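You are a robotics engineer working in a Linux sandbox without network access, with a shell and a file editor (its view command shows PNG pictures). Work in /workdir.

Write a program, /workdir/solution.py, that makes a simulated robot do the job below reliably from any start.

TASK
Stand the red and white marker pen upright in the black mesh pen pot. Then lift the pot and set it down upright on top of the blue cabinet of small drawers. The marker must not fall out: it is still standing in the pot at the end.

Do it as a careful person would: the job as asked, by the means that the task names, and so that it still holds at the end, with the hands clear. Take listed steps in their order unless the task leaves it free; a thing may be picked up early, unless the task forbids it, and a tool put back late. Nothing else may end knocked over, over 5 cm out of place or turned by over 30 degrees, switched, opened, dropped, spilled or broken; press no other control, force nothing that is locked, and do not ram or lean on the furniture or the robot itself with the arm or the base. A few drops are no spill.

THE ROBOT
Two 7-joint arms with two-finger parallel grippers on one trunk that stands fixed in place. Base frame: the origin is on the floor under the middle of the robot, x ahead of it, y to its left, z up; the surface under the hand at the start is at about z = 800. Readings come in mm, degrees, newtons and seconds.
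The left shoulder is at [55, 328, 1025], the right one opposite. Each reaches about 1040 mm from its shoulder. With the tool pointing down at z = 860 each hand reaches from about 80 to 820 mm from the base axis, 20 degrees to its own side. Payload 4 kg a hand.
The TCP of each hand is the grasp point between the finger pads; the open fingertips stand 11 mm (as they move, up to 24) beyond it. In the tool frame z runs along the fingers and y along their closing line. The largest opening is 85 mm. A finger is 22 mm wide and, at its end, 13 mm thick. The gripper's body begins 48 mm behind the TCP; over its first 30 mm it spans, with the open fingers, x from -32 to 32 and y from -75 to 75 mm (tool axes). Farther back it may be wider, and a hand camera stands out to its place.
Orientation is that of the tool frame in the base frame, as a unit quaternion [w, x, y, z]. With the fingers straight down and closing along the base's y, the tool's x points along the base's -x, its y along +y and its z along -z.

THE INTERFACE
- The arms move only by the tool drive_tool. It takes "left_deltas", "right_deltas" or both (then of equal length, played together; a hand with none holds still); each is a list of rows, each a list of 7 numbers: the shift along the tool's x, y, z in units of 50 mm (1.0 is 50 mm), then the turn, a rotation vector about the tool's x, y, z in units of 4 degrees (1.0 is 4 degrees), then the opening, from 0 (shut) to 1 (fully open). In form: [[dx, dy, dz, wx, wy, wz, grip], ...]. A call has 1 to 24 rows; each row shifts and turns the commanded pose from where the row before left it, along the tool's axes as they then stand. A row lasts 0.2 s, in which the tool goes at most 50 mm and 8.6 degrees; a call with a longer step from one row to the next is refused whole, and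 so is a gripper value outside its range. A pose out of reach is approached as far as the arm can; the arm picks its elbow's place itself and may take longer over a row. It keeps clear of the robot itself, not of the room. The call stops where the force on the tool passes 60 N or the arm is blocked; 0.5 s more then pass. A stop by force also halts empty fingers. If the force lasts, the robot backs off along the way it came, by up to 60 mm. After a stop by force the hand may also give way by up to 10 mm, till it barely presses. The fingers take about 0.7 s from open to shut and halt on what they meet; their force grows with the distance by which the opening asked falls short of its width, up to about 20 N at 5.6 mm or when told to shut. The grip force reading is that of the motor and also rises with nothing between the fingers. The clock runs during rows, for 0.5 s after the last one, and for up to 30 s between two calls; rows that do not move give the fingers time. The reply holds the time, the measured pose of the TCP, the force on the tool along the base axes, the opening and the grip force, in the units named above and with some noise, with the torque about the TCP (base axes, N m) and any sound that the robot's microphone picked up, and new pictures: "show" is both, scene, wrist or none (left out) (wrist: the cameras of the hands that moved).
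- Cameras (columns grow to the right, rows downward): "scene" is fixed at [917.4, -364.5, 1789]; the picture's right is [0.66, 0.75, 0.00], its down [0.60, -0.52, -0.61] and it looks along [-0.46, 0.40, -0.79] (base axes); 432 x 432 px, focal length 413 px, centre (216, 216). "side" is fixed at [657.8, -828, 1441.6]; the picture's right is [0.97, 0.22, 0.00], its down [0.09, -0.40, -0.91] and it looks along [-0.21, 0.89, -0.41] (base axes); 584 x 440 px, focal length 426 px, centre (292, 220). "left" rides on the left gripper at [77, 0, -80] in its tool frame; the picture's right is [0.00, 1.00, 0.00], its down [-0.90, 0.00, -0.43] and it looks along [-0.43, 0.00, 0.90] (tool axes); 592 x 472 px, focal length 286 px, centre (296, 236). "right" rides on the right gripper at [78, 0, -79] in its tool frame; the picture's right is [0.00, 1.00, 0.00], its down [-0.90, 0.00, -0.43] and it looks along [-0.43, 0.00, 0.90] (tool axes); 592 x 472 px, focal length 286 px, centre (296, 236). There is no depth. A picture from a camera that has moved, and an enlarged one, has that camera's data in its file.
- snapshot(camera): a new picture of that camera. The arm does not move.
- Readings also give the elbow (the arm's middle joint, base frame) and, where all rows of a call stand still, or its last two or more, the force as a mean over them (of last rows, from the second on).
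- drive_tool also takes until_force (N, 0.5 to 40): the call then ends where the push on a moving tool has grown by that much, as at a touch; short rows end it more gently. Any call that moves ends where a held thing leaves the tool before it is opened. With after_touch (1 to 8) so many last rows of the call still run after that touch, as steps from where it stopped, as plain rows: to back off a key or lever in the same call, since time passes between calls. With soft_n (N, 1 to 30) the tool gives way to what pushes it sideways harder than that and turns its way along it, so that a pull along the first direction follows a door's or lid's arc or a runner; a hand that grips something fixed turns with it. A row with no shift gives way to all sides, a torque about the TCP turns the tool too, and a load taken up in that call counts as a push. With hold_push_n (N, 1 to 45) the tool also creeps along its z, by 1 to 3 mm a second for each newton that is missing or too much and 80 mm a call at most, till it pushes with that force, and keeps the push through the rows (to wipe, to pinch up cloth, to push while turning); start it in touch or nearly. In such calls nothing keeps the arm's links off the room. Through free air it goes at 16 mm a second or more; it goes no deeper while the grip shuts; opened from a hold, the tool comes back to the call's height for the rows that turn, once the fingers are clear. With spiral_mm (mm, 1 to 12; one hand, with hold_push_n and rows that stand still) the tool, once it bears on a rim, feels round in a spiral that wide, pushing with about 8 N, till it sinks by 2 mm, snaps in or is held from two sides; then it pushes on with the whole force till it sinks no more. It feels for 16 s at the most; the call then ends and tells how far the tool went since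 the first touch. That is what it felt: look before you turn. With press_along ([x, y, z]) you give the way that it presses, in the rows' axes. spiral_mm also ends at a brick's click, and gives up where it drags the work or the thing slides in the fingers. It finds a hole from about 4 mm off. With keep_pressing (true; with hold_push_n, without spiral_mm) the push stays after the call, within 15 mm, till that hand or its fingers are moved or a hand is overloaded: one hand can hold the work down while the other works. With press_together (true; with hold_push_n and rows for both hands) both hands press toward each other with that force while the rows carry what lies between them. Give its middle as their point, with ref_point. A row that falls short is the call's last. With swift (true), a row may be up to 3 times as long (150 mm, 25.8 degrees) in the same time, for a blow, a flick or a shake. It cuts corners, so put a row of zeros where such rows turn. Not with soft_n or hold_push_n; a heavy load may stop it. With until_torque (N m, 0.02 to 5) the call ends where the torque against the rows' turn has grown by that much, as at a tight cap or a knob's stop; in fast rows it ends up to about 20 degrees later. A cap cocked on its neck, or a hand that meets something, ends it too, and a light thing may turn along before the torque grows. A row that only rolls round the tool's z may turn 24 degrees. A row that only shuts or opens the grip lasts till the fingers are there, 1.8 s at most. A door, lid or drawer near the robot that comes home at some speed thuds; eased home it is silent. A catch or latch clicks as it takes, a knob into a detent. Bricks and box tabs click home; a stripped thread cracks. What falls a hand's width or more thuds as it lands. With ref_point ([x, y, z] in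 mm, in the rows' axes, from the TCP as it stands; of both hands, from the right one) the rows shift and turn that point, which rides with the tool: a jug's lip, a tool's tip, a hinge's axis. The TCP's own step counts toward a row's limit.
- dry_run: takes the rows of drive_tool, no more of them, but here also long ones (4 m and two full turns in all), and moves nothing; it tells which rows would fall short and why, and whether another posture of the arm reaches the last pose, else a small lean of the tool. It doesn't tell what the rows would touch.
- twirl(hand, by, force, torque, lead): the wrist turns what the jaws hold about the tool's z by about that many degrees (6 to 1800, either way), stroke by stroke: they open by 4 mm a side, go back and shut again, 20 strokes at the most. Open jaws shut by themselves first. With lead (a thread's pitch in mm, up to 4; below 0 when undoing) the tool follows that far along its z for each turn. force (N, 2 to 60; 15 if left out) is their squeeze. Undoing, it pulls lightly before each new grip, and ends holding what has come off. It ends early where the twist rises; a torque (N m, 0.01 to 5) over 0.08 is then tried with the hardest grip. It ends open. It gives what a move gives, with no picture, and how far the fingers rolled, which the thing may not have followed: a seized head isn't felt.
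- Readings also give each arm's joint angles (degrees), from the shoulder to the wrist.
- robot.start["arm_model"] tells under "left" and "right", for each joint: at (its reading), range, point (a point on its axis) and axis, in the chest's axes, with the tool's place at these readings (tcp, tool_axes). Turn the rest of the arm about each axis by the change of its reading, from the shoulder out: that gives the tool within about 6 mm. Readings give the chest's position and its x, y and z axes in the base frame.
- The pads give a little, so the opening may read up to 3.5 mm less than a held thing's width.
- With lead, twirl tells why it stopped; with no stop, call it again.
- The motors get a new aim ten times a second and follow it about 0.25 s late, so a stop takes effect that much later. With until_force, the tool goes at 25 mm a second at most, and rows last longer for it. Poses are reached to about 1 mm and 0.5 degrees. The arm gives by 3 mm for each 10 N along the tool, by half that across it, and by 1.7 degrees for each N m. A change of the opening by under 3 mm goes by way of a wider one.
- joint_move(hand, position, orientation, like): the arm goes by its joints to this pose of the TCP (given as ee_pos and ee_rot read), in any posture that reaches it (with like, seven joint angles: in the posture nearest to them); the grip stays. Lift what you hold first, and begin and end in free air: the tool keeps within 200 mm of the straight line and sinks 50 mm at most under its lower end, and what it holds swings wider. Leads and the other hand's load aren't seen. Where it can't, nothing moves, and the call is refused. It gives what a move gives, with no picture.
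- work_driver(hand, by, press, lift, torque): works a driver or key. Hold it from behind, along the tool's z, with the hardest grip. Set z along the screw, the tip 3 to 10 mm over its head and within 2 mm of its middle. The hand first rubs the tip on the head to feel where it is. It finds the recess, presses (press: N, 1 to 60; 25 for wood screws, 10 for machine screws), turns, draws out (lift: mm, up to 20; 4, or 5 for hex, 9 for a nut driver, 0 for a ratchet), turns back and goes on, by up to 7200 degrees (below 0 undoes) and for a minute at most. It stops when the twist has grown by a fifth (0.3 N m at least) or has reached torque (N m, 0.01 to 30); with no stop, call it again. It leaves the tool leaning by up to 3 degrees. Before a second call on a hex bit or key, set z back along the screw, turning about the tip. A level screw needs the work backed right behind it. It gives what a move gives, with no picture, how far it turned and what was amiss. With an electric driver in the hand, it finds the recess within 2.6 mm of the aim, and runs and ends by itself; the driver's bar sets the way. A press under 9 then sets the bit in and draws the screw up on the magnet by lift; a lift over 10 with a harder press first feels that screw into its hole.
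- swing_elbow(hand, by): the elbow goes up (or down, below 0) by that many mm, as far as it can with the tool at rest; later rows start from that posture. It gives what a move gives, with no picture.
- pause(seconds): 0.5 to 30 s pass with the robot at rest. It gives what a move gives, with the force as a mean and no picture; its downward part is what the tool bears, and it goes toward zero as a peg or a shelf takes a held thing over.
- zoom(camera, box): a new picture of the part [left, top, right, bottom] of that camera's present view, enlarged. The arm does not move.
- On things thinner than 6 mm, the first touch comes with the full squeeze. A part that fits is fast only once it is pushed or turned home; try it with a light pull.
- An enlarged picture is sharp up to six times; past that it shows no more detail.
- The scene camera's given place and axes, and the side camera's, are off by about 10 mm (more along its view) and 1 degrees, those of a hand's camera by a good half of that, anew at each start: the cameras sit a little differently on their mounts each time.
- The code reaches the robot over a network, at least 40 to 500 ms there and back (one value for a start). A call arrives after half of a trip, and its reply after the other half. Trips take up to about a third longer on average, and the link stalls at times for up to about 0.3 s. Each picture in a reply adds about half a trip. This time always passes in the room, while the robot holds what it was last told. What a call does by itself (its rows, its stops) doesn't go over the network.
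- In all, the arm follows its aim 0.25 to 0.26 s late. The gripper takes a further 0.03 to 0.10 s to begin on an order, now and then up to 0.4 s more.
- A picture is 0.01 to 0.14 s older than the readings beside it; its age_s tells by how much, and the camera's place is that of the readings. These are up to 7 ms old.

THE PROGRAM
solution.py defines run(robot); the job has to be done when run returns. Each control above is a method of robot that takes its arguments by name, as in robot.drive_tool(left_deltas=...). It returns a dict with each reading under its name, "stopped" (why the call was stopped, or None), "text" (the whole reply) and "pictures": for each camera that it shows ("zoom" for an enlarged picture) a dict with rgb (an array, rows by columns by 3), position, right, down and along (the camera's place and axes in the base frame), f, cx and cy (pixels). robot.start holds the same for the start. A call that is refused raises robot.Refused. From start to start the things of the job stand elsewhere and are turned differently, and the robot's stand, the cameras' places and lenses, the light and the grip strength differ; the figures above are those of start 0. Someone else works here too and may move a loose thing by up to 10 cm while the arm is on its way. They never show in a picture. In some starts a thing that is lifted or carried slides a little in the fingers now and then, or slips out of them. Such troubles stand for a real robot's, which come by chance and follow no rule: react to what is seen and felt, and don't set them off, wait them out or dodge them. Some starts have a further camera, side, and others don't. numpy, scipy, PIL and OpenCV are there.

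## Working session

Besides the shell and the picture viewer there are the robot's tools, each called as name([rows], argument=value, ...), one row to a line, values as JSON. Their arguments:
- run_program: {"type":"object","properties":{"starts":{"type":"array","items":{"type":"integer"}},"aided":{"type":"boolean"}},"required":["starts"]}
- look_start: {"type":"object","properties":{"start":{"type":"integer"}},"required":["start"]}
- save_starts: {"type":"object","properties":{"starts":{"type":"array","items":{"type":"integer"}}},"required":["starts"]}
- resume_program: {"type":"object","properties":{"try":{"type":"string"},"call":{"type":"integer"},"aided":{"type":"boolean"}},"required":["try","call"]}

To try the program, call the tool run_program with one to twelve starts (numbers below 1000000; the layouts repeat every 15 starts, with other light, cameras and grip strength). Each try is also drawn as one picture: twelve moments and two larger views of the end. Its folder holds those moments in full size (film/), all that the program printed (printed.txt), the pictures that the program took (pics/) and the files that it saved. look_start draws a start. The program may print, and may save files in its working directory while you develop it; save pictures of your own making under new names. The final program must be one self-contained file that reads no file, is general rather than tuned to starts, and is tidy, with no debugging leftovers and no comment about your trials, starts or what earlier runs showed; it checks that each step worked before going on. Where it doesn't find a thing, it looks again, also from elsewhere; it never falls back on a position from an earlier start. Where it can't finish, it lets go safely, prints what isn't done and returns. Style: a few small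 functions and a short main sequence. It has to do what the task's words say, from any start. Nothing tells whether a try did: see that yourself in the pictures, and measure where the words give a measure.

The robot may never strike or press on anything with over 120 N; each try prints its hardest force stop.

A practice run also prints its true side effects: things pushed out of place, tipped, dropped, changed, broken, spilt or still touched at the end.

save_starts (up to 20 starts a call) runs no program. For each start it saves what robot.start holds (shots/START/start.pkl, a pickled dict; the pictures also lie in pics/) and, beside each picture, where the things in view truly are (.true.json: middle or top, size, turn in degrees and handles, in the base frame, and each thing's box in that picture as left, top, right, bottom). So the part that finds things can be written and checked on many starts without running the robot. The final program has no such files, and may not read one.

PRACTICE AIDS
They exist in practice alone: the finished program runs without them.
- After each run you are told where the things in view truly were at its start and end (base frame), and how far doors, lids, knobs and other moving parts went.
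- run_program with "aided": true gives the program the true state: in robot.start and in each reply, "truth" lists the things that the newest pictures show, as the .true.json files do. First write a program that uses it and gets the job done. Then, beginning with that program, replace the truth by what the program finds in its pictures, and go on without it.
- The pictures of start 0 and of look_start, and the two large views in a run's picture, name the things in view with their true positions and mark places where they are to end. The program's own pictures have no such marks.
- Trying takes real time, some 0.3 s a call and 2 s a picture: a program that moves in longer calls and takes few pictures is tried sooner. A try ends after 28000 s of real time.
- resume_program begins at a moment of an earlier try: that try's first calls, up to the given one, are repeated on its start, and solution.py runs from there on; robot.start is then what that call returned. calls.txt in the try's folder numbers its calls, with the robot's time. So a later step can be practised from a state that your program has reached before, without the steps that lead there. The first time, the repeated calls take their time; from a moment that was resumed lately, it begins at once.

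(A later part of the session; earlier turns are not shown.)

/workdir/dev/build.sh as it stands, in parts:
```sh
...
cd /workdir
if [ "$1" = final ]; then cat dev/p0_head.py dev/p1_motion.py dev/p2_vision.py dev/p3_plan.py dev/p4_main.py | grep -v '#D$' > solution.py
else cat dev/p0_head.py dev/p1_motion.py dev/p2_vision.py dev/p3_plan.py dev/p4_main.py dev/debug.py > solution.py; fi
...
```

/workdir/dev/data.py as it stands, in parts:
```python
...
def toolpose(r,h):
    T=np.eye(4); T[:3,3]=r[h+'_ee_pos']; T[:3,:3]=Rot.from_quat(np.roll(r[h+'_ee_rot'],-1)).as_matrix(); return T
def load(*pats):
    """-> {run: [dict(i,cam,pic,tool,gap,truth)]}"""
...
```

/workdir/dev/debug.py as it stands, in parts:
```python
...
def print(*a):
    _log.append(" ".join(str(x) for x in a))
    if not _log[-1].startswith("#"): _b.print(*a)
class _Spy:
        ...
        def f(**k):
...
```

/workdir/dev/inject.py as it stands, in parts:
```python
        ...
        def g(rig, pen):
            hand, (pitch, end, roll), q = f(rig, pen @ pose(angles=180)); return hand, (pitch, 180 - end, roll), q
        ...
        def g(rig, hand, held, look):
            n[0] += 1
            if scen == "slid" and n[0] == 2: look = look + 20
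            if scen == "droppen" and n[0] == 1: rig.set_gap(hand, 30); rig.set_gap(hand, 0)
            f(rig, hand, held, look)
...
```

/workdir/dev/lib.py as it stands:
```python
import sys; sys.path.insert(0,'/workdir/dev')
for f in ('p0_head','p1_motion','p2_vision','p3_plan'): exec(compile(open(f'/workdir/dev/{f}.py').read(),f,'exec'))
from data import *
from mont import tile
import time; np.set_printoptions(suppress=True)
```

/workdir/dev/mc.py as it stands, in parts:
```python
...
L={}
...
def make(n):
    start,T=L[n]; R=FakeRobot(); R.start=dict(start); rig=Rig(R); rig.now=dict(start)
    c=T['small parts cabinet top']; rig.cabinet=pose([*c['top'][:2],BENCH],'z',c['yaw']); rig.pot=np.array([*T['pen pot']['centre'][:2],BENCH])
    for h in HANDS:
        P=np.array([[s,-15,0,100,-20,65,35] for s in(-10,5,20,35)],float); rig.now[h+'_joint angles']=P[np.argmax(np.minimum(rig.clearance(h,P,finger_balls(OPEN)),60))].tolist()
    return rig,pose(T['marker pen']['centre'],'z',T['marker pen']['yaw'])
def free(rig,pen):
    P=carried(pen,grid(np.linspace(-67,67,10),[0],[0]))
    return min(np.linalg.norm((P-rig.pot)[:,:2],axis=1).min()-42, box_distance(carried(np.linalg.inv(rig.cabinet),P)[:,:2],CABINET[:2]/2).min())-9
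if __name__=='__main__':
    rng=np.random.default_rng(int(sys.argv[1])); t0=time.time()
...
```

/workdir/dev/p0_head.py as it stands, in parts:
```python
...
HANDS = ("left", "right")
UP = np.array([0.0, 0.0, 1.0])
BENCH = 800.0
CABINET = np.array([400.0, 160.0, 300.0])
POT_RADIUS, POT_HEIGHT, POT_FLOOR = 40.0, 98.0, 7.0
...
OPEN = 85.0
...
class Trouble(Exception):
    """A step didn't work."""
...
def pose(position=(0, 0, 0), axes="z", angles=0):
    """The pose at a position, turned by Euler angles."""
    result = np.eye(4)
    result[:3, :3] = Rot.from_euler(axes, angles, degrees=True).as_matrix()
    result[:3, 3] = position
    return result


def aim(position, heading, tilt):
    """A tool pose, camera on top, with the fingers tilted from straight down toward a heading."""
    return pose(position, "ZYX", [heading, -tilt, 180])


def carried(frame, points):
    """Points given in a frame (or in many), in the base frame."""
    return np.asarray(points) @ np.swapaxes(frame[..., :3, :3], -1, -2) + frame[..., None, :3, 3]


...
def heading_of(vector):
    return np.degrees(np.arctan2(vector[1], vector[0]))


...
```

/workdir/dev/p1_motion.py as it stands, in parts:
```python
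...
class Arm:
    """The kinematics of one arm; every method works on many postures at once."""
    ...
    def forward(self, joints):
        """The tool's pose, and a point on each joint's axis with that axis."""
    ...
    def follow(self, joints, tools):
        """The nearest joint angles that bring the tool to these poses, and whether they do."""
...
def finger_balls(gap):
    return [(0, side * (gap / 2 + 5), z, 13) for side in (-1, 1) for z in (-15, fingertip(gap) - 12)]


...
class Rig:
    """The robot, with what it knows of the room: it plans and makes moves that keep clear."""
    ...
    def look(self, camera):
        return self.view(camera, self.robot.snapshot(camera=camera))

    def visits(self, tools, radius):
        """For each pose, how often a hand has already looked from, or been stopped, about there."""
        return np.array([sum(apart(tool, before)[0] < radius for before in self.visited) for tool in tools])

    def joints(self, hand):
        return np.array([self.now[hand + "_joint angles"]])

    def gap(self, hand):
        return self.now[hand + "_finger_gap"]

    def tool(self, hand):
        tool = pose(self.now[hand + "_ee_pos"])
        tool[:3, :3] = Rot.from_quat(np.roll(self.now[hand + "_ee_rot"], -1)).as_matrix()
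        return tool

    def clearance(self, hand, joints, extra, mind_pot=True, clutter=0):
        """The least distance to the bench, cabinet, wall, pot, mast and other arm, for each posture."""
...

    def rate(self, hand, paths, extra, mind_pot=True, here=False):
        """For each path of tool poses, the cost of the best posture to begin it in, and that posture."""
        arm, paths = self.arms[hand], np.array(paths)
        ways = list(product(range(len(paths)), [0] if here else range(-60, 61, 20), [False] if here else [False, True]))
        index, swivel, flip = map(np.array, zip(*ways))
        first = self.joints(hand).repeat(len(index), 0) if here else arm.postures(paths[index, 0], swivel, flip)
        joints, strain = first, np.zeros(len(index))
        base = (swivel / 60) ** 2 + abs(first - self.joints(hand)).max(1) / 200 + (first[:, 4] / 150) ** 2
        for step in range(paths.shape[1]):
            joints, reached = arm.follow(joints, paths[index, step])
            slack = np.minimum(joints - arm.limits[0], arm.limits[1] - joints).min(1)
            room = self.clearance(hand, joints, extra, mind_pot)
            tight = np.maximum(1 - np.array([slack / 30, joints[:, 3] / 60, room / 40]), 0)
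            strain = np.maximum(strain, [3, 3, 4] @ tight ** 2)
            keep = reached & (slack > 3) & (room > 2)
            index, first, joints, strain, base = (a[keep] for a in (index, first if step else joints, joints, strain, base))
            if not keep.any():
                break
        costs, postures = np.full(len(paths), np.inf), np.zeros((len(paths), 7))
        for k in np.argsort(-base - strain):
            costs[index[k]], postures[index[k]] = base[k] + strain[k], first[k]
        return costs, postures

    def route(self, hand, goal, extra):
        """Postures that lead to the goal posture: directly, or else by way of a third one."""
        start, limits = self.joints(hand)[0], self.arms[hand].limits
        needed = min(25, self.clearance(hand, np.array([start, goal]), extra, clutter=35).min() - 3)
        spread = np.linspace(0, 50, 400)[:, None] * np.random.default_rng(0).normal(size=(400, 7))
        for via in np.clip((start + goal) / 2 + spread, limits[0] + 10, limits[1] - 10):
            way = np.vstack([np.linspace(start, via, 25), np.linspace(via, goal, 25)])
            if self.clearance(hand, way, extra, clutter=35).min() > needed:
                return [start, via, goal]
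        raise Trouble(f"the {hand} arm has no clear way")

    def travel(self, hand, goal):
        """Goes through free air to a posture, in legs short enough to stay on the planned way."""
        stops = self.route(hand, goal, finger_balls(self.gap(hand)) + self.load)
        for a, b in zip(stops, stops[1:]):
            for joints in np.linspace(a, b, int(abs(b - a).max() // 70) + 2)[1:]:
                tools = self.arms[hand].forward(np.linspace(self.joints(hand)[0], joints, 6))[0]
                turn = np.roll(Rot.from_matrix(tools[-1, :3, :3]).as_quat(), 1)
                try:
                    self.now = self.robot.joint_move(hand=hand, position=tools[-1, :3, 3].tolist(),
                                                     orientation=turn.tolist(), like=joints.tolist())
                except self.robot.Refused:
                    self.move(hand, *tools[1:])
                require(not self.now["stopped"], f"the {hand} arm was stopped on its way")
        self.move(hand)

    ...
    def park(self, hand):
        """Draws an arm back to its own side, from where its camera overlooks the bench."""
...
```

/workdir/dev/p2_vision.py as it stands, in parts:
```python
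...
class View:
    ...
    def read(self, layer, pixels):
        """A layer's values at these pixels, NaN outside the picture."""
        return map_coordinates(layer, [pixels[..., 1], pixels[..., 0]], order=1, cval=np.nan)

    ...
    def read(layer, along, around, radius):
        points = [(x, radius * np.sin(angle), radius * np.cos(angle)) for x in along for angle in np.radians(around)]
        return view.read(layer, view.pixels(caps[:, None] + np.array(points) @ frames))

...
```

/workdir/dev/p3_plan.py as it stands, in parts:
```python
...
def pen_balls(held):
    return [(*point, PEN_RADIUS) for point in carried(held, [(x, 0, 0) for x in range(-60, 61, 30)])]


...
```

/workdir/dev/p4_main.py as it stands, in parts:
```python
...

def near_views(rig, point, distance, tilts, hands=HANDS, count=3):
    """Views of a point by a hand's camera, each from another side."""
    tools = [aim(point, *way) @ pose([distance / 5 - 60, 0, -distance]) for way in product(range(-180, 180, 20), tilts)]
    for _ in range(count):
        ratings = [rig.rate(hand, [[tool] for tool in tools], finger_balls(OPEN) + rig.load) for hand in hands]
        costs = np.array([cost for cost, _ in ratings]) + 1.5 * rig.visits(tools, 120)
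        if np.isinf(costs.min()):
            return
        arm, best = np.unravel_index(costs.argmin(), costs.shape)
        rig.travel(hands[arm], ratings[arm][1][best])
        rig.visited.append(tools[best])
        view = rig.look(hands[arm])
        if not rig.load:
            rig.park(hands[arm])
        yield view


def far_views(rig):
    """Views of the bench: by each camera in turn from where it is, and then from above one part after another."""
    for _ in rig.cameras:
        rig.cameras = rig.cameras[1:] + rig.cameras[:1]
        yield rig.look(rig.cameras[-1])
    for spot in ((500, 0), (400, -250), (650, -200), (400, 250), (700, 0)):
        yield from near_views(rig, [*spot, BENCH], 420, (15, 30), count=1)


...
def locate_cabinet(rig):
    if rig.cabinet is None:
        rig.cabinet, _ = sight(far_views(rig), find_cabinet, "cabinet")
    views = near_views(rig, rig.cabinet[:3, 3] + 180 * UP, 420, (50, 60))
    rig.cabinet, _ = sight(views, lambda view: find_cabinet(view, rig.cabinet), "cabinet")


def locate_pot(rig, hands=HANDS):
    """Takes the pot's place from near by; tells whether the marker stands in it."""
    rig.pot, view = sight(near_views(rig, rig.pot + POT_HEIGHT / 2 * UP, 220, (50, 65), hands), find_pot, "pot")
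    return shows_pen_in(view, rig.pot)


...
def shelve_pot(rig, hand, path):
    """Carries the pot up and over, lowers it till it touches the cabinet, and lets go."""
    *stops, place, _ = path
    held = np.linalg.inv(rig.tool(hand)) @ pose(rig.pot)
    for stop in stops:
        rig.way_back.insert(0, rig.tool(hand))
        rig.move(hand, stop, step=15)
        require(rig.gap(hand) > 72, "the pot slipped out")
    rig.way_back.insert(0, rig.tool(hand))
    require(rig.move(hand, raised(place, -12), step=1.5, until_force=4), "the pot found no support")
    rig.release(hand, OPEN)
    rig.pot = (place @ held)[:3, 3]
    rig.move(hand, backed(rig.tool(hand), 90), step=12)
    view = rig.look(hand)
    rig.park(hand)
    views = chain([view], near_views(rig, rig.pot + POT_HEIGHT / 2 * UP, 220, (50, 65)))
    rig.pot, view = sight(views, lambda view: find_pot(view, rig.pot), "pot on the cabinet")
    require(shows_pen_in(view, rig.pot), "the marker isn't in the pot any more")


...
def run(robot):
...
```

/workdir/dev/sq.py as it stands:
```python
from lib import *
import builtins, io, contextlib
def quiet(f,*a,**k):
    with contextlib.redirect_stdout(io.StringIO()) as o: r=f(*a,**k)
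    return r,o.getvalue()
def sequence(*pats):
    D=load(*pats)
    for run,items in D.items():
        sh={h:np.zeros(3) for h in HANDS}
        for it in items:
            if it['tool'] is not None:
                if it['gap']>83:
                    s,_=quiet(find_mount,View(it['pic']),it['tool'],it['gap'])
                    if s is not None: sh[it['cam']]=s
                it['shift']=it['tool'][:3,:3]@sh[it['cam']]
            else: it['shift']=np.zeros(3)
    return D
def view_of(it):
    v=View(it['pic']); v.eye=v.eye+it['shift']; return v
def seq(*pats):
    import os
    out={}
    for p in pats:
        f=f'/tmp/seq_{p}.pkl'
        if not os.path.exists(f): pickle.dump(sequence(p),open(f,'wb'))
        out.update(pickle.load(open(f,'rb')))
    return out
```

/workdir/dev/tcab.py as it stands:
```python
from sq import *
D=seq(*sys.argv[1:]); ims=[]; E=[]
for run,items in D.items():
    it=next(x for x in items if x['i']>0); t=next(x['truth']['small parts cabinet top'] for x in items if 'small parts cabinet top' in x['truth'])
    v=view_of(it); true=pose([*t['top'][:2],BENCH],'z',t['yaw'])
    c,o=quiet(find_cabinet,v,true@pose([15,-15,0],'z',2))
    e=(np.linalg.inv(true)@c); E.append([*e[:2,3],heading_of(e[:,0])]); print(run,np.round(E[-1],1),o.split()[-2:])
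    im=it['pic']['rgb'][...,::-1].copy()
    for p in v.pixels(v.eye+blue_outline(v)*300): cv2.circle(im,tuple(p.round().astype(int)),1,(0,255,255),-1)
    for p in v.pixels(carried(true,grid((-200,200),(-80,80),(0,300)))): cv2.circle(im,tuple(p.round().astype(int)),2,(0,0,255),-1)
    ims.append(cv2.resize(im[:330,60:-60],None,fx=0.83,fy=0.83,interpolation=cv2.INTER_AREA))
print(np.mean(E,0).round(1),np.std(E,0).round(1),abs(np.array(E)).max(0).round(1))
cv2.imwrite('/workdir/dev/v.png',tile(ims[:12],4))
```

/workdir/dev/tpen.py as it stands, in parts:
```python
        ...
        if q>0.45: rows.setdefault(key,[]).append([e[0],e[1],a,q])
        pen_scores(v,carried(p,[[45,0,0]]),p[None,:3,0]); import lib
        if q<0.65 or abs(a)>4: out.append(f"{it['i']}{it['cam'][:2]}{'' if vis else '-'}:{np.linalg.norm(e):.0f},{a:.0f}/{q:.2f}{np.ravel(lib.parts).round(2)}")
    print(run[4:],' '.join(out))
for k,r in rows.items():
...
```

```bash
cd /workdir; python3 dev/events.py 011 | grep -v "gap 2[0-9.]* 3[45]" | cut -c1-200; python3 dev/acc.py 011; grep -h "# change\|# stretch" runs/011_start2[09]/log.txt; grep -B6 "no clear way" runs/011_start24/log.txt | cut -c1-200
```

```text
===== runs/011_start20 135
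47 drive_tool marker pen (array([ 757., -166.,  809.]), 37.0, 0) -> (array([ 848., -158.,  809.]), 34.0, 0) right inhand [-46.  -5. 141.] -> [-119.  -52.  102.] gap 85.4 32.1
103 drive_tool marker pen (array([662., -68., 872.]), 152.0, 81) -> (array([668., -72., 871.]), 149.0, 76) right inhand [-47.  -1.  32.] -> [-45.  -1.  39.] gap 16.6 35.6
===== runs/011_start21 153
140 drive_tool marker pen (array([479., 229., 872.]), 111.0, 77) -> (array([477., 230., 887.]), 116.0, 77) left inhand [  1. -13.  17.] -> [  0. -16.  15.] gap 78.6 78.6
===== runs/011_start22 200
51 drive_tool marker pen (array([701.,  19., 809.]), 96.0, 0) -> (array([703., -56., 809.]), 96.0, 0) left inhand [-43.   5. 140.] -> [-114.   -5.   98.] gap 85.0 31.9
===== runs/011_start23 136
89 drive_tool marker pen (array([ 740.,   79., 1216.]), 28.0, 76) -> (array([ 817.,  329., 1215.]), 6.0, 76) left inhand [  1. -13.  18.] -> [ 1. -4. 22.] gap 77.9 77.9
===== runs/011_start24 225
52 drive_tool marker pen (array([ 725., -226.,  809.]), -142.0, 0) -> (array([ 818., -264.,  810.]), -134.0, 72) right inhand [-42.  -0. 140.] -> [-92. -84.  91.] gap 85.3 31.4
95 drive_tool marker pen (array([ 798., -285.,  916.]), -135.0, 71) -> (array([ 798., -286.,  810.]), -134.0, 72) right inhand [-43.   0.  30.] -> [-15.  -1. 132.] gap 17.5 30.1
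196 drive_tool marker pen (array([662., 126., 872.]), 42.0, 87) -> (array([668., 131., 871.]), 40.0, 84) right inhand [-45.   0.  30.] -> [-42.   1.  38.] gap 17.6 34.8
===== runs/011_start26 160
48 drive_tool marker pen (array([ 615., -102.,  809.]), 36.0, 0) -> (array([ 559., -135.,  809.]), 36.0, 0) right inhand [-46.   0. 131.] -> [-110.   -4.   75.] gap 85.1 32.2
117 drive_tool marker pen (array([703., 131., 921.]), 44.0, 74) -> (array([692., 124., 868.]), 56.0, 63) right inhand [ 1.  1. 21.] -> [-54.  -2.  20.] gap 78.5 85.2
117 drive_tool pen pot (array([689., 118., 899.]), -156.0, 1) -> (array([686., 116., 849.]), -150.0, 0) right inhand [-25.  -0.   7.] -> [-75.  -1.  14.] gap 78.5 85.2
118 drive_tool marker pen (array([692., 124., 868.]), 56.0, 63) -> (array([697., 123., 867.]), 49.0, 64) right inhand [-54.  -2.  20.] -> [-54.   2.  23.] gap 85.2 0.1
147 drive_tool marker pen (array([697., 123., 867.]), 49.0, 64) -> (array([695., 119., 865.]), 51.0, 59) right inhand [-5.  0. 15.] -> [-8.  2. 12.] gap 85.1 77.7
===== runs/011_start29 129
48 drive_tool marker pen (array([676.,  21., 809.]), -19.0, 0) -> (array([758.,  31., 809.]), -13.0, 0) right inhand [-44.  -2. 141.] -> [-118.   39.  100.] gap 85.1 31.5
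99 drive_tool marker pen (array([ 750., -137.,  872.]), 151.0, 81) -> (array([ 755., -140.,  871.]), 151.0, 76) left inhand [-44.  -1.  31.] -> [-42.  -1.  36.] gap 16.7 35.6
119 drive_tool marker pen (array([ 754., -140., 1217.]), 149.0, 77) -> (array([ 795.,  216., 1219.]), 161.0, 76) left inhand [ 2.  4. 20.] -> [ 2.  2. 22.] gap 79.5 79.5
cab near        n=  7 a[-9.9 1.4 5.2 5.7] b[-14 1.4 3.4 4.2] q[0.67 0.93 0.94 0.95] worst ('011_start23', 23) lowq ('011_start22', 23)
cab scene       n=  7 a[-21 -1.4 8.5 21] b[-21 16 29 31] q[0.76 0.92 0.93 0.94] worst ('011_start22', 0) lowq ('011_start22', 0)
cab yaw near    n=  7 a[-0.7 -0.1 0.42 0.6] b[0 0 0 0] q[0.67 0.93 0.94 0.95] worst ('011_start20', 18) lowq ('011_start22', 23)
cab yaw scene   n=  7 a[-0.6 0 0.3 0.6] b[0 0 0 0] q[0.76 0.92 0.93 0.94] worst ('011_start20', 0) lowq ('011_start22', 0)
inpot False     n= 25 a[0 0 0 0] b[0 0 0 0] q[0 0 0.012 0.07] worst ('011_start20', 32) lowq ('011_start20', 32)
inpot True      n= 16 a[0 0 0 0] b[0 0 0 0] q[0.7 0.86 0.97 1] worst ('011_start20', 106) lowq ('011_start22', 169)
pen far         n= 27 a[0.54 2.4 5.8 11] b[0.26 1.9 5.3 8.7] q[0.62 0.87 0.98 0.98] worst ('011_start20', 70) lowq ('011_start21', 38)
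pen fixed       n=  6 a[7.8 17 43 59] b[6.1 14 23 26] q[0.04 0.76 0.93 0.93] worst ('011_start24', 74) lowq ('011_start24', 74)
pen h110        n= 16 a[0.92 1.6 4 5.1] b[0.068 0.71 3.2 4] q[0.75 0.86 0.92 0.96] worst ('011_start20', 83) lowq ('011_start29', 79)
pen h50         n= 16 a[0.61 1.7 4.7 90] b[0.015 0.59 2.4 143] q[0.18 0.76 0.95 0.97] worst ('011_start20', 48) lowq ('011_start20', 48)
pot d110        n=  9 a[0.82 1.2 2 2.5] b[0 0 0 0] q[0.83 0.91 0.94 0.96] worst ('011_start20', 116) lowq ('011_start26', 141)
pot d35         n=  9 a[0.1 0.4 1.6 3.1] b[0 0 0 0] q[0.78 0.82 0.9 0.91] worst ('011_start21', 137) lowq ('011_start20', 120)
pot d70         n=  9 a[0.14 0.95 1.9 2.8] b[0 0 0 0] q[0.83 0.9 0.92 0.93] worst ('011_start21', 135) lowq ('011_start26', 143)
pot far         n= 28 a[0.42 2.8 5.9 8.3] b[0 0 0 0] q[0.47 0.76 0.9 0.97] worst ('011_start23', 30) lowq ('011_start23', 30)
pot fixed       n=  9 a[7.7 19 38 41] b[0 0 0 0] q[0.46 0.69 0.89 0.95] worst ('011_start22', 64) lowq ('011_start20', 61)
pot inspect+pen n=  9 a[0.3 1.9 4.9 5.5] b[0 0 0 0] q[0.68 0.78 0.87 0.96] worst ('011_start22', 157) lowq ('011_start22', 157)
pot top         n=  7 a[0.32 1 2.6 3.9] b[0 0 0 0] q[0.67 0.7 0.74 0.74] worst ('011_start20', 134) lowq ('011_start20', 134)
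# stretch [60. 25.]
# change [0.5 0. ]
# change [-2.75  0.5 ]
# stretch [61.5 27. ]
# change [0. 0.]
# change [-1.  0.]
# 134 drive_tool right t=277.2 p=[763.3, -321.5, 828.9] gap=17.3 F=[-0.7, -0.2, -0.2] q=[-4, 58, 1, 55, -14, 58, -123] | pen [798.0, -286.0, 810.0] y-134.0 t72 | pot [655.0, 117.0, 849.0] y17.0 t0
# 135 snapshot right | pen [798.0, -286.0, 810.0] y-134.0 t72 | pot [655.0, 117.0, 849.0] y17.0 t0
# stretch [39.5 67. ]
# 136 drive_tool right t=279.8 p=[741.9, -344.6, 932.7] gap=17.3 F=[0.2, 0.1, -0.4] q=[-6, 50, 2, 51, -14, 70, -123] | pen [776.0, -309.0, 914.0] y-134.0 t72 | pot [655.0, 117.0, 849.0] y17.0 t0
# 137 snapshot right | pen [776.0, -308.0, 914.0] y-134.0 t72 | pot [655.0, 117.0, 849.0] y17.0 t0
# change [-0.25 -0.5 ]
Stopped short: the right arm has no clear way.
```

```bash
cd /workdir/dev; python3 tcab.py 011; cat > t.py <<'EOF'
from mc import *
exec(open('p4_main.py').read())
calls=pickle.load(open('/workdir/runs/011_start24/calls.pkl','rb'))
rig,_=make(9); rig.now=calls[136][2]; rig.visited=[]
held=np.linalg.inv(rig.tool('right'))@pose([776,-309,914],'z',-134); rig.load=pen_balls(held)
for n,k,r in calls[:136]:
    if n=='snapshot' and k['camera'] in HANDS and last[k['camera']+'_ee_pos'][2]<1150: rig.visited.append(toolpose(last,k['camera']))
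    if 'left_ee_pos' in r: last=r
point=rig.pot+49*UP; distance=220
ways=list(product(range(-180,180,20),(50,65)))
tools=[aim(point,*way)@pose([distance/5-60,0,-distance]) for way in ways]
c,P=rig.rate('right',[[t] for t in tools],finger_balls(OPEN)+rig.load); v=rig.visits(tools,120)
print(rig.joints('right'))
for k in np.argsort(c+1.5*v)[:8]:
    t0=time.time()
    try: rig.route('right',P[k],finger_balls(17)+rig.load); ok='ok'
    except Trouble: ok='NO'
    way=np.linspace(rig.joints('right')[0],P[k],11)
    print(ways[k],c[k].round(2),v[k],P[k].round(),ok,round(time.time()-t0,1),rig.clearance('right',way,finger_balls(17)+rig.load,clutter=35).round())
EOF
python3 t.py
```

```text
011_start20 [-1.9 -6.9 -0.7] ['0.88', '184']
011_start21 [ 4.2  6.2 -0.2] ['0.93', '187']
011_start22 [-7.4 -2.5 -0.3] ['0.67', '204']
011_start23 [-14.2 -10.3   0.2] ['0.91', '144']
011_start24 [ 1.4  3.8 -0.1] ['0.94', '166']
011_start26 [2.1 4.5 0.6] ['0.95', '151']
011_start29 [3.  1.6 0.2] ['0.94', '150']
[-1.8 -0.5 -0. ] [6.2 5.8 0.4] [14.2 10.3  0.7]
# mount [  5.8   2.5 -11.3] 0.71
# mount [ 1.3 -2.8  4.8] 0.78
# cabinet 771 287 -44.2 0.89 103
[[  -6.    50.1    1.8   51.4  -14.2   70.  -123.3]]
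(-20, 50) 0.74 1 [  71.   51.    0.   59.   52.   78. -106.] NO 2.1 [ 70.  46.  27.  11.   0.  -7.  -9.  -6.  -9. -10.  27.]
(80, 50) 1.29 1 [-13.  43. -29.  85. -40.  47.  98.] ok 0.0 [70. 66. 66. 68. 70. 64. 52. 39. 29. 24. 27.]
(100, 50) 1.48 1 [  3.  59.   0.  43. -50.  88. 104.] ok 0.0 [70. 68. 67. 69. 71. 67. 56. 42. 31. 24. 27.]
(0, 50) 0.58 2 [  68.   34.    0.   94.   65.   51. -112.] ok 0.1 [70. 45. 26. 12.  3. -1. -0.  3. 10. 18. 27.]
(40, 50) 0.76 2 [ 32.  19.  -1. 123.  24. -12. -19.] ok 0.1 [70. 63. 55. 47. 39. 31. 25. 21. 20. 22. 27.]
(20, 50) 0.95 2 [  56.   22.    0.  116.   95.   27. -121.] ok 0.1 [70. 44. 27. 21. 20. 25. 30. 35. 37. 34. 27.]
(60, 50) 0.97 2 [ 13.  25.   0. 111.  97. -35. -63.] ok 0.0 [70. 55. 51. 56. 63. 70. 73. 70. 60. 45. 27.]
(-20, 65) 3.23 1 [  77.   61.    0.   63.   65.   82. -123.] ok 0.1 [ 70.  29.  -5. -32. -51. -63. -68. -66. -58. -45. -27.]
```

View /workdir/dev/v.png

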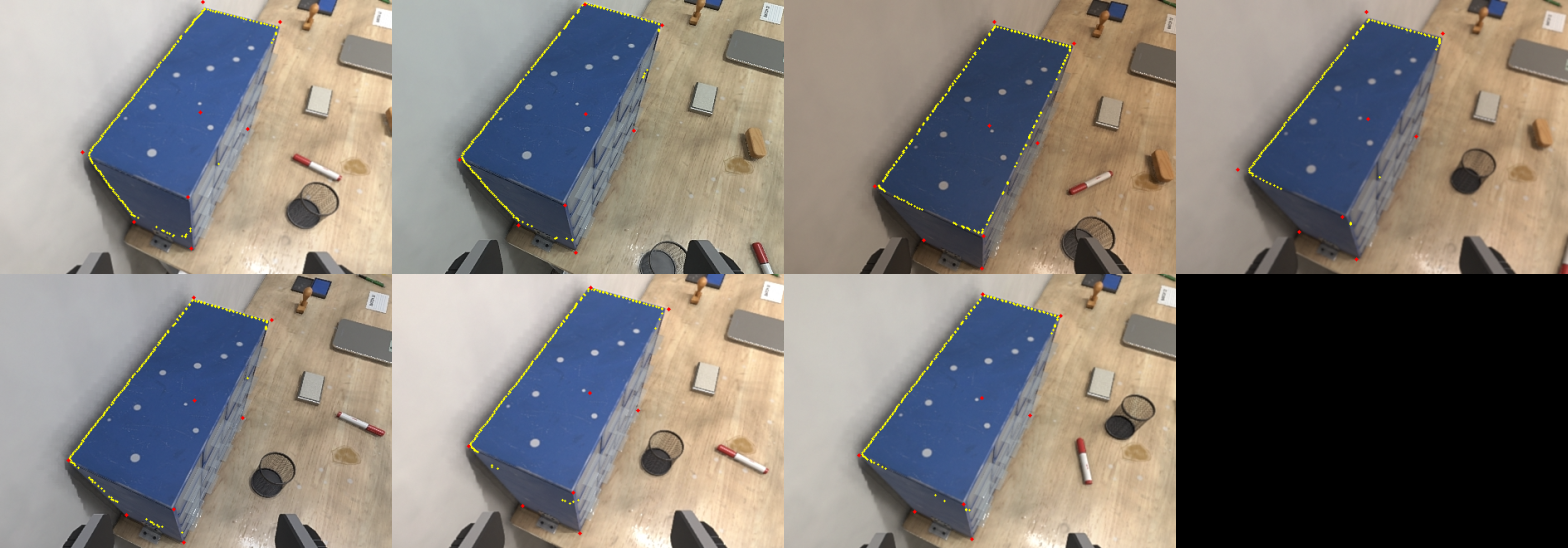

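```bash
cd /workdir; python3 - <<'EOF'
p='dev/p1_motion.py'; s=open(p).read()
a=s.index("        start, limits = self.joints(hand)[0]"); b=s.index("    def travel")
s=s[:a]+'''        start, limits = self.joints(hand)[0], self.arms[hand].limits
        first, last = self.clearance(hand, np.array([start, goal]), extra, clutter=CLUTTER) - 3
        needed = np.min([first + np.arange(50), last + np.arange(50)[::-1], np.full(50, 20)], 0)
        spread = np.linspace(0, 60, 1500)[:, None] * np.random.default_rng(0).normal(size=(1500, 7))
        vias = np.clip((start + goal) / 2 + spread, limits[0] + 10, limits[1] - 10)
        for via in vias[self.clearance(hand, vias, extra, clutter=CLUTTER) > 20]:
            way = np.vstack([np.linspace(start, via, 25), np.linspace(via, goal, 25)])
            if np.all(self.clearance(hand, way, extra, clutter=CLUTTER) > needed):
                return [start, via, goal]
        raise Trouble(f"the {hand} arm has no clear way")

'''+s[b:]
s=s.replace("def rate(self, hand, paths, extra, mind_pot=True, here=False):","def rate(self, hand, paths, extra, here=False, **room_for):")
s=s.replace("room = self.clearance(hand, joints, extra, mind_pot)","room = self.clearance(hand, joints, extra, **room_for)")
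open(p,'w').write(s)
p='dev/p0_head.py'; s=open(p).read()
s=s.replace("BENCH = 800.0\n","BENCH, CLUTTER = 800.0, 35.0\n")
open(p,'w').write(s)
p='dev/p4_main.py'; s=open(p).read()
a=s.index("def near_views"); b=s.index("def far_views")
s=s[:a]+'''def near_views(rig, point, distance, tilts, headings=range(-180, 180, 20), hands=HANDS, count=3):
    """Views of a point by a hand's camera, each from another side."""
    tools = np.array([aim(point, *way) @ pose([distance / 5 - 60, 0, -distance]) for way in product(headings, tilts)])
    for _ in range(count):
        ratings = [rig.rate(hand, tools[:, None], finger_balls(OPEN) + rig.load, clutter=CLUTTER) for hand in hands]
        costs = np.array([cost for cost, _ in ratings]) + 1.5 * rig.visits(tools, 120)
        if np.isinf(costs.min()):
            return
        arm, best = np.unravel_index(costs.argmin(), costs.shape)
        rig.visited.append(tools[best])
        rig.travel(hands[arm], ratings[arm][1][best])
        view = rig.look(hands[arm])
        if not rig.load:
            rig.park(hands[arm])
        yield view


'''+s[b:]
s=s.replace("420, (50, 60))","420, (50, 60), heading_of(rig.cabinet[:3, 1]) + np.r_[-30:31:15])")
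s=s.replace("220, (50, 65), hands)","220, (45, 60), hands=hands)").replace("220, (50, 65))","220, (45, 60))")
open(p,'w').write(s)
EOF
cat > dev/fake.py <<'EOF'
"""kinematic stand-in: the whole program with true 'vision'"""
from mc import *
exec(compile(open('/workdir/dev/p4_main.py').read(),'p4','exec'))
import io,contextlib
class Fake:
    class Refused(Exception): pass
    def __init__(s,start,W):
        s.start=start; s.W=W; s.arms={h:Arm(start,h) for h in HANDS}; s.q={h:np.array(start[h+'_joint angles']) for h in HANDS}; s.g=dict.fromkeys(HANDS,85.); s.n=0; s.low=(999,''); s.held=None; s.path=0
        s.start=dict(start,**s.reply())
    def T(s,h): return s.arms[h].forward(s.q[h][None])[0][0]
    def reply(s,stopped=None):
        r={'stopped':stopped}
        for h in HANDS:
            T=s.T(h); r[h+'_ee_pos']=T[:3,3].tolist(); r[h+'_ee_rot']=np.roll(Rot.from_matrix(T[:3,:3]).as_quat(),1).tolist(); r[h+'_finger_gap']=s.g[h]; r[h+'_joint angles']=s.q[h].tolist()
        return r
    def watch(s,h,Q,what):
        t=s.W['rig']; t.now=s.reply(); t.pot=s.W['pot']
        c=t.clearance(h,np.array(Q),finger_balls(s.g[h]) if what=='joint' else [],mind_pot=what=='joint').min()
        if c<s.low[0]: s.low=(round(c),what,s.n)
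    def joint_move(s,hand,position,orientation,like):
        s.n+=1; s.path+=abs(s.q[hand]-like).max(); s.watch(hand,np.linspace(s.q[hand],like,12),'joint'); s.q[hand]=np.array(like); return s.reply()
    def drive_tool(s,show=None,until_force=None,**k):
        s.n+=1; (key,rows),=k.items(); h=key[:-7]; T=s.T(h); Q=[s.q[h]]; W=s.W
        for row in rows:
            D=np.eye(4); D[:3,3]=np.array(row[:3])*50; D[:3,:3]=Rot.from_rotvec(np.array(row[3:6])*4,degrees=True).as_matrix(); T=T@D
            if any(row[:6]):
                q,ok=s.arms[h].follow(s.q[h][None],T[None]); s.q[h]=np.clip(q[0],*s.arms[h].limits); Q.append(s.q[h])
            if row[6]==0 and s.g[h]>0 and not s.held:
                s.held=('pen',np.linalg.inv(T)@W['pen']) if T[2,3]<850 else ('pot',np.linalg.inv(T)@pose(W['pot'])); s.g[h]=19. if s.held[0]=='pen' else 78.; s.hand=h
            if s.held and h==s.hand:
                P=T@s.held[1]
                if s.held[0]=='pen': W['pen']=P
                else: W['pot']=P[:3,3]
                if row[6]>0:
                    if s.held[0]=='pen': W['in']=abs(P[2,0])>.8
                    s.held=None
                elif until_force and row[:3]!=[0,0,0] and ((s.held[0]=='pot' and min(abs(P[2,3]-1100),abs(P[2,3]-800))<1.6) or (s.held[0]=='pen' and abs(P[2,0])>.8 and P[2,3]-67.5*abs(P[2,0])<808)):
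                    s.watch(h,Q,'line'); return s.reply('touch')
            if row[6]>0: s.g[h]=row[6]*85
        s.watch(h,Q,'line'); return s.reply()
def trial(n,rng,wild):
    global find_cabinet,find_pot,find_pen,shows_pen_in,red_stretch
    Rig.view=lambda *a:None; Rig.look=lambda *a:None; find_cabinet=lambda *a:None
    truth,pen=make(n)
    if wild:
        while True:
            truth.pot=np.array([rng.uniform(380,780),rng.uniform(-260,260),BENCH]); pen=pose([rng.uniform(330,790),rng.uniform(-300,230),809],'z',rng.uniform(-180,180))
            l=carried(np.linalg.inv(truth.cabinet),[truth.pot,pen[:3,3]])
            if l[0,1]<-132 and l[1,1]<-110 and l[:,0].min()>-200 and l[:,1].min()>-540 and free(truth,pen)>45: break
    W=dict(rig=truth,pen=pen,pot=truth.pot.copy(),**{'in':False}); looks=[0]; mv=rng.random()<.5; pot0=truth.pot.copy()
    find_cabinet=lambda v,near=None: truth.cabinet@pose([*rng.normal(size=2)*(15 if near is None else 3),0],'z',rng.normal()*.5)
    find_pot=lambda v,near=None: W['pot']+[*rng.normal(size=2)*1.2,0]
    def find_pen(v,near=None):
        looks[0]+=1
        if looks[0]==4 and mv:
            truth.pot=W['pot']
            while True:
                a=rng.uniform(0,6.283); p=pose(rng.uniform(50,100)*np.array([np.cos(a),np.sin(a),0]))@W['pen']@pose(angles=rng.uniform(-8,8))
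                if free(truth,p)>12: W['pen']=p; break
        return pose([*rng.normal(size=2)*1.2,0])@W['pen']@pose(angles=rng.normal()*.7)
    shows_pen_in=lambda v,p:W['in']; red_stretch=lambda v,p:np.zeros(2)
    R=Fake(L[n][0],W); t0=time.time()
    with contextlib.redirect_stdout(io.StringIO()) as o: run(R)
    out=[l for l in o.getvalue().split('\n') if l and not l.startswith('#')]
    if mv and out[0].startswith("Stopped short: the marker isn't where"): out=out[1:]
    print(n,pot0[:2].round().tolist(),pen[:2,3].round().tolist(),round(heading_of(pen[:,0])),'moved' if mv else '','low',R.low,'path',round(R.path),'cpu',round(time.time()-t0),'|'.join(x.replace('Stopped short: ','')[:34] for x in out),flush=True)
if __name__=='__main__':
    for k in range(int(sys.argv[1]),int(sys.argv[2])): trial(k%15,np.random.default_rng(k),int(sys.argv[3]))
EOF
cd dev; (OMP_NUM_THREADS=1 timeout 550 python3 fake.py 0 30 0 > /tmp/f0.txt 2>&1 & OMP_NUM_THREADS=1 timeout 550 python3 fake.py 100 130 1 > /tmp/f1.txt 2>&1; wait); cut -c1-200 /tmp/f0.txt | head -8;  wc -l /tmp/f[01].txt; grep -hv "[0-9] Done" /tmp/f[01].txt | cut -c1-260; cat /tmp/f[01].txt | grep -o "low ([-0-9]*, '[a-z]*" | sort -k2.2n | head -8
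```

```text
Traceback (most recent call last):
  File "/workdir/dev/fake.py", line 68, in <module>
    for k in range(int(sys.argv[1]),int(sys.argv[2])): trial(k%15,np.random.default_rng(k),int(sys.argv[3]))
                                                       ~~~~~^^^^^^^^^^^^^^^^^^^^^^^^^^^^^^^^^^^^^^^^^^^^^^^^
  File "/workdir/dev/fake.py", line 44, in trial
    truth,pen=make(n)
              ~~~~^^^
  File "/workdir/dev/mc.py", line 13, in make
  14 /tmp/f0.txt
Traceback (most recent call last):
  File "/workdir/dev/fake.py", line 68, in <module>
    for k in range(int(sys.argv[1]),int(sys.argv[2])): trial(k%15,np.random.default_rng(k),int(sys.argv[3]))
                                                       ~~~~~^^^^^^^^^^^^^^^^^^^^^^^^^^^^^^^^^^^^^^^^^^^^^^^^
  File "/workdir/dev/fake.py", line 44, in trial
    truth,pen=make(n)
              ~~~~^^^
  File "/workdir/dev/mc.py", line 13, in make
    start,T=L[n]; R=FakeRobot(); R.start=dict(start); rig=Rig(R); rig.now=dict(start)
                                                          ~~~^^^
  File "p1_motion", line 97, in __init__
  File "p2_vision", line 167, in find_cabinet
  File "p2_vision", line 156, in blue_outline
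AttributeError: 'NoneType' object has no attribute 'blue'
Traceback (most recent call last):
  File "/workdir/dev/fake.py", line 68, in <module>
    for k in range(int(sys.argv[1]),int(sys.argv[2])): trial(k%15,np.random.default_rng(k),int(sys.argv[3]))
                                                       ~~~~~^^^^^^^^^^^^^^^^^^^^^^^^^^^^^^^^^^^^^^^^^^^^^^^^
  File "/workdir/dev/fake.py", line 44, in trial
    truth,pen=make(n)
              ~~~~^^^
  File "/workdir/dev/mc.py", line 13, in make
    start,T=L[n]; R=FakeRobot(); R.start=dict(start); rig=Rig(R); rig.now=dict(start)
                                                          ~~~^^^
  File "p1_motion", line 97, in __init__
  File "p2_vision", line 167, in find_cabinet
  File "p2_vision", line 156, in blue_outline
AttributeError: 'NoneType' object has no attribute 'blue'
```

```bash
cd /workdir/dev; python3 - <<'EOF'
s=open('fake.py').read()
s=s.replace("exec(compile(open('/workdir/dev/p4_main.py').read(),'p4','exec'))","import lib\nfor f in ('p0_head','p1_motion','p2_vision','p3_plan','p4_main'): exec(compile(open(f'/workdir/dev/{f}.py').read(),f,'exec'))\nlib.Rig.view=lambda *a:None; lib.find_cabinet=lambda *a:None")
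open('fake.py','w').write(s)
EOF
cat > fk.sh <<'EOF'
#!/bin/sh
# fk.sh a0 a1 wildA b0 b1 wildB
cd /workdir/dev
(OMP_NUM_THREADS=1 timeout ${7:-550} python3 fake.py $1 $2 $3 > /tmp/f0.txt 2>&1 & OMP_NUM_THREADS=1 timeout ${7:-550} python3 fake.py $4 $5 $6 > /tmp/f1.txt 2>&1; wait)
wc -l /tmp/f[01].txt; grep -v "[0-9] Done" /tmp/f[01].txt | cut -c6-260; cat /tmp/f[01].txt | grep -o "low ([-0-9]*, '[a-z]*" | sort -t'(' -k2n | head -8 | tr '\n' ' '
EOF
chmod +x fk.sh; ./fk.sh 0 30 0 100 130 1; head -3 /tmp/f0.txt
```

```text
  30 /tmp/f0.txt
  30 /tmp/f1.txt
  60 total
f0.txt:0 [617.0, 53.0] [353.0, -218.0] 159  low (17, 'joint', 92) path 2106 cpu 23 the left arm has no clear way.|Done: the pot stands on the cabine
f0.txt:0 [617.0, 53.0] [353.0, -218.0] 159  low (20, 'joint', 124) path 2545 cpu 25 the left arm has no clear way.|the left arm has no clear way.|Done: the pot stands on the cabine
low (5, 'joint low (16, 'joint low (17, 'joint low (18, 'joint low (18, 'joint low (19, 'joint low (20, 'joint low (20, 'joint 0 [617.0, 53.0] [353.0, -218.0] 159  low (17, 'joint', 92) path 2106 cpu 23 the left arm has no clear way.|Done: the pot stands on the cabine
1 [451.0, 147.0] [639.0, -98.0] 116  low (30, 'line', 65) path 980 cpu 12 Done: the pot stands on the cabine
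2 [579.0, -45.0] [610.0, -196.0] 133 moved low (30, 'joint', 42) path 1596 cpu 20 Done: the pot stands on the cabine
```

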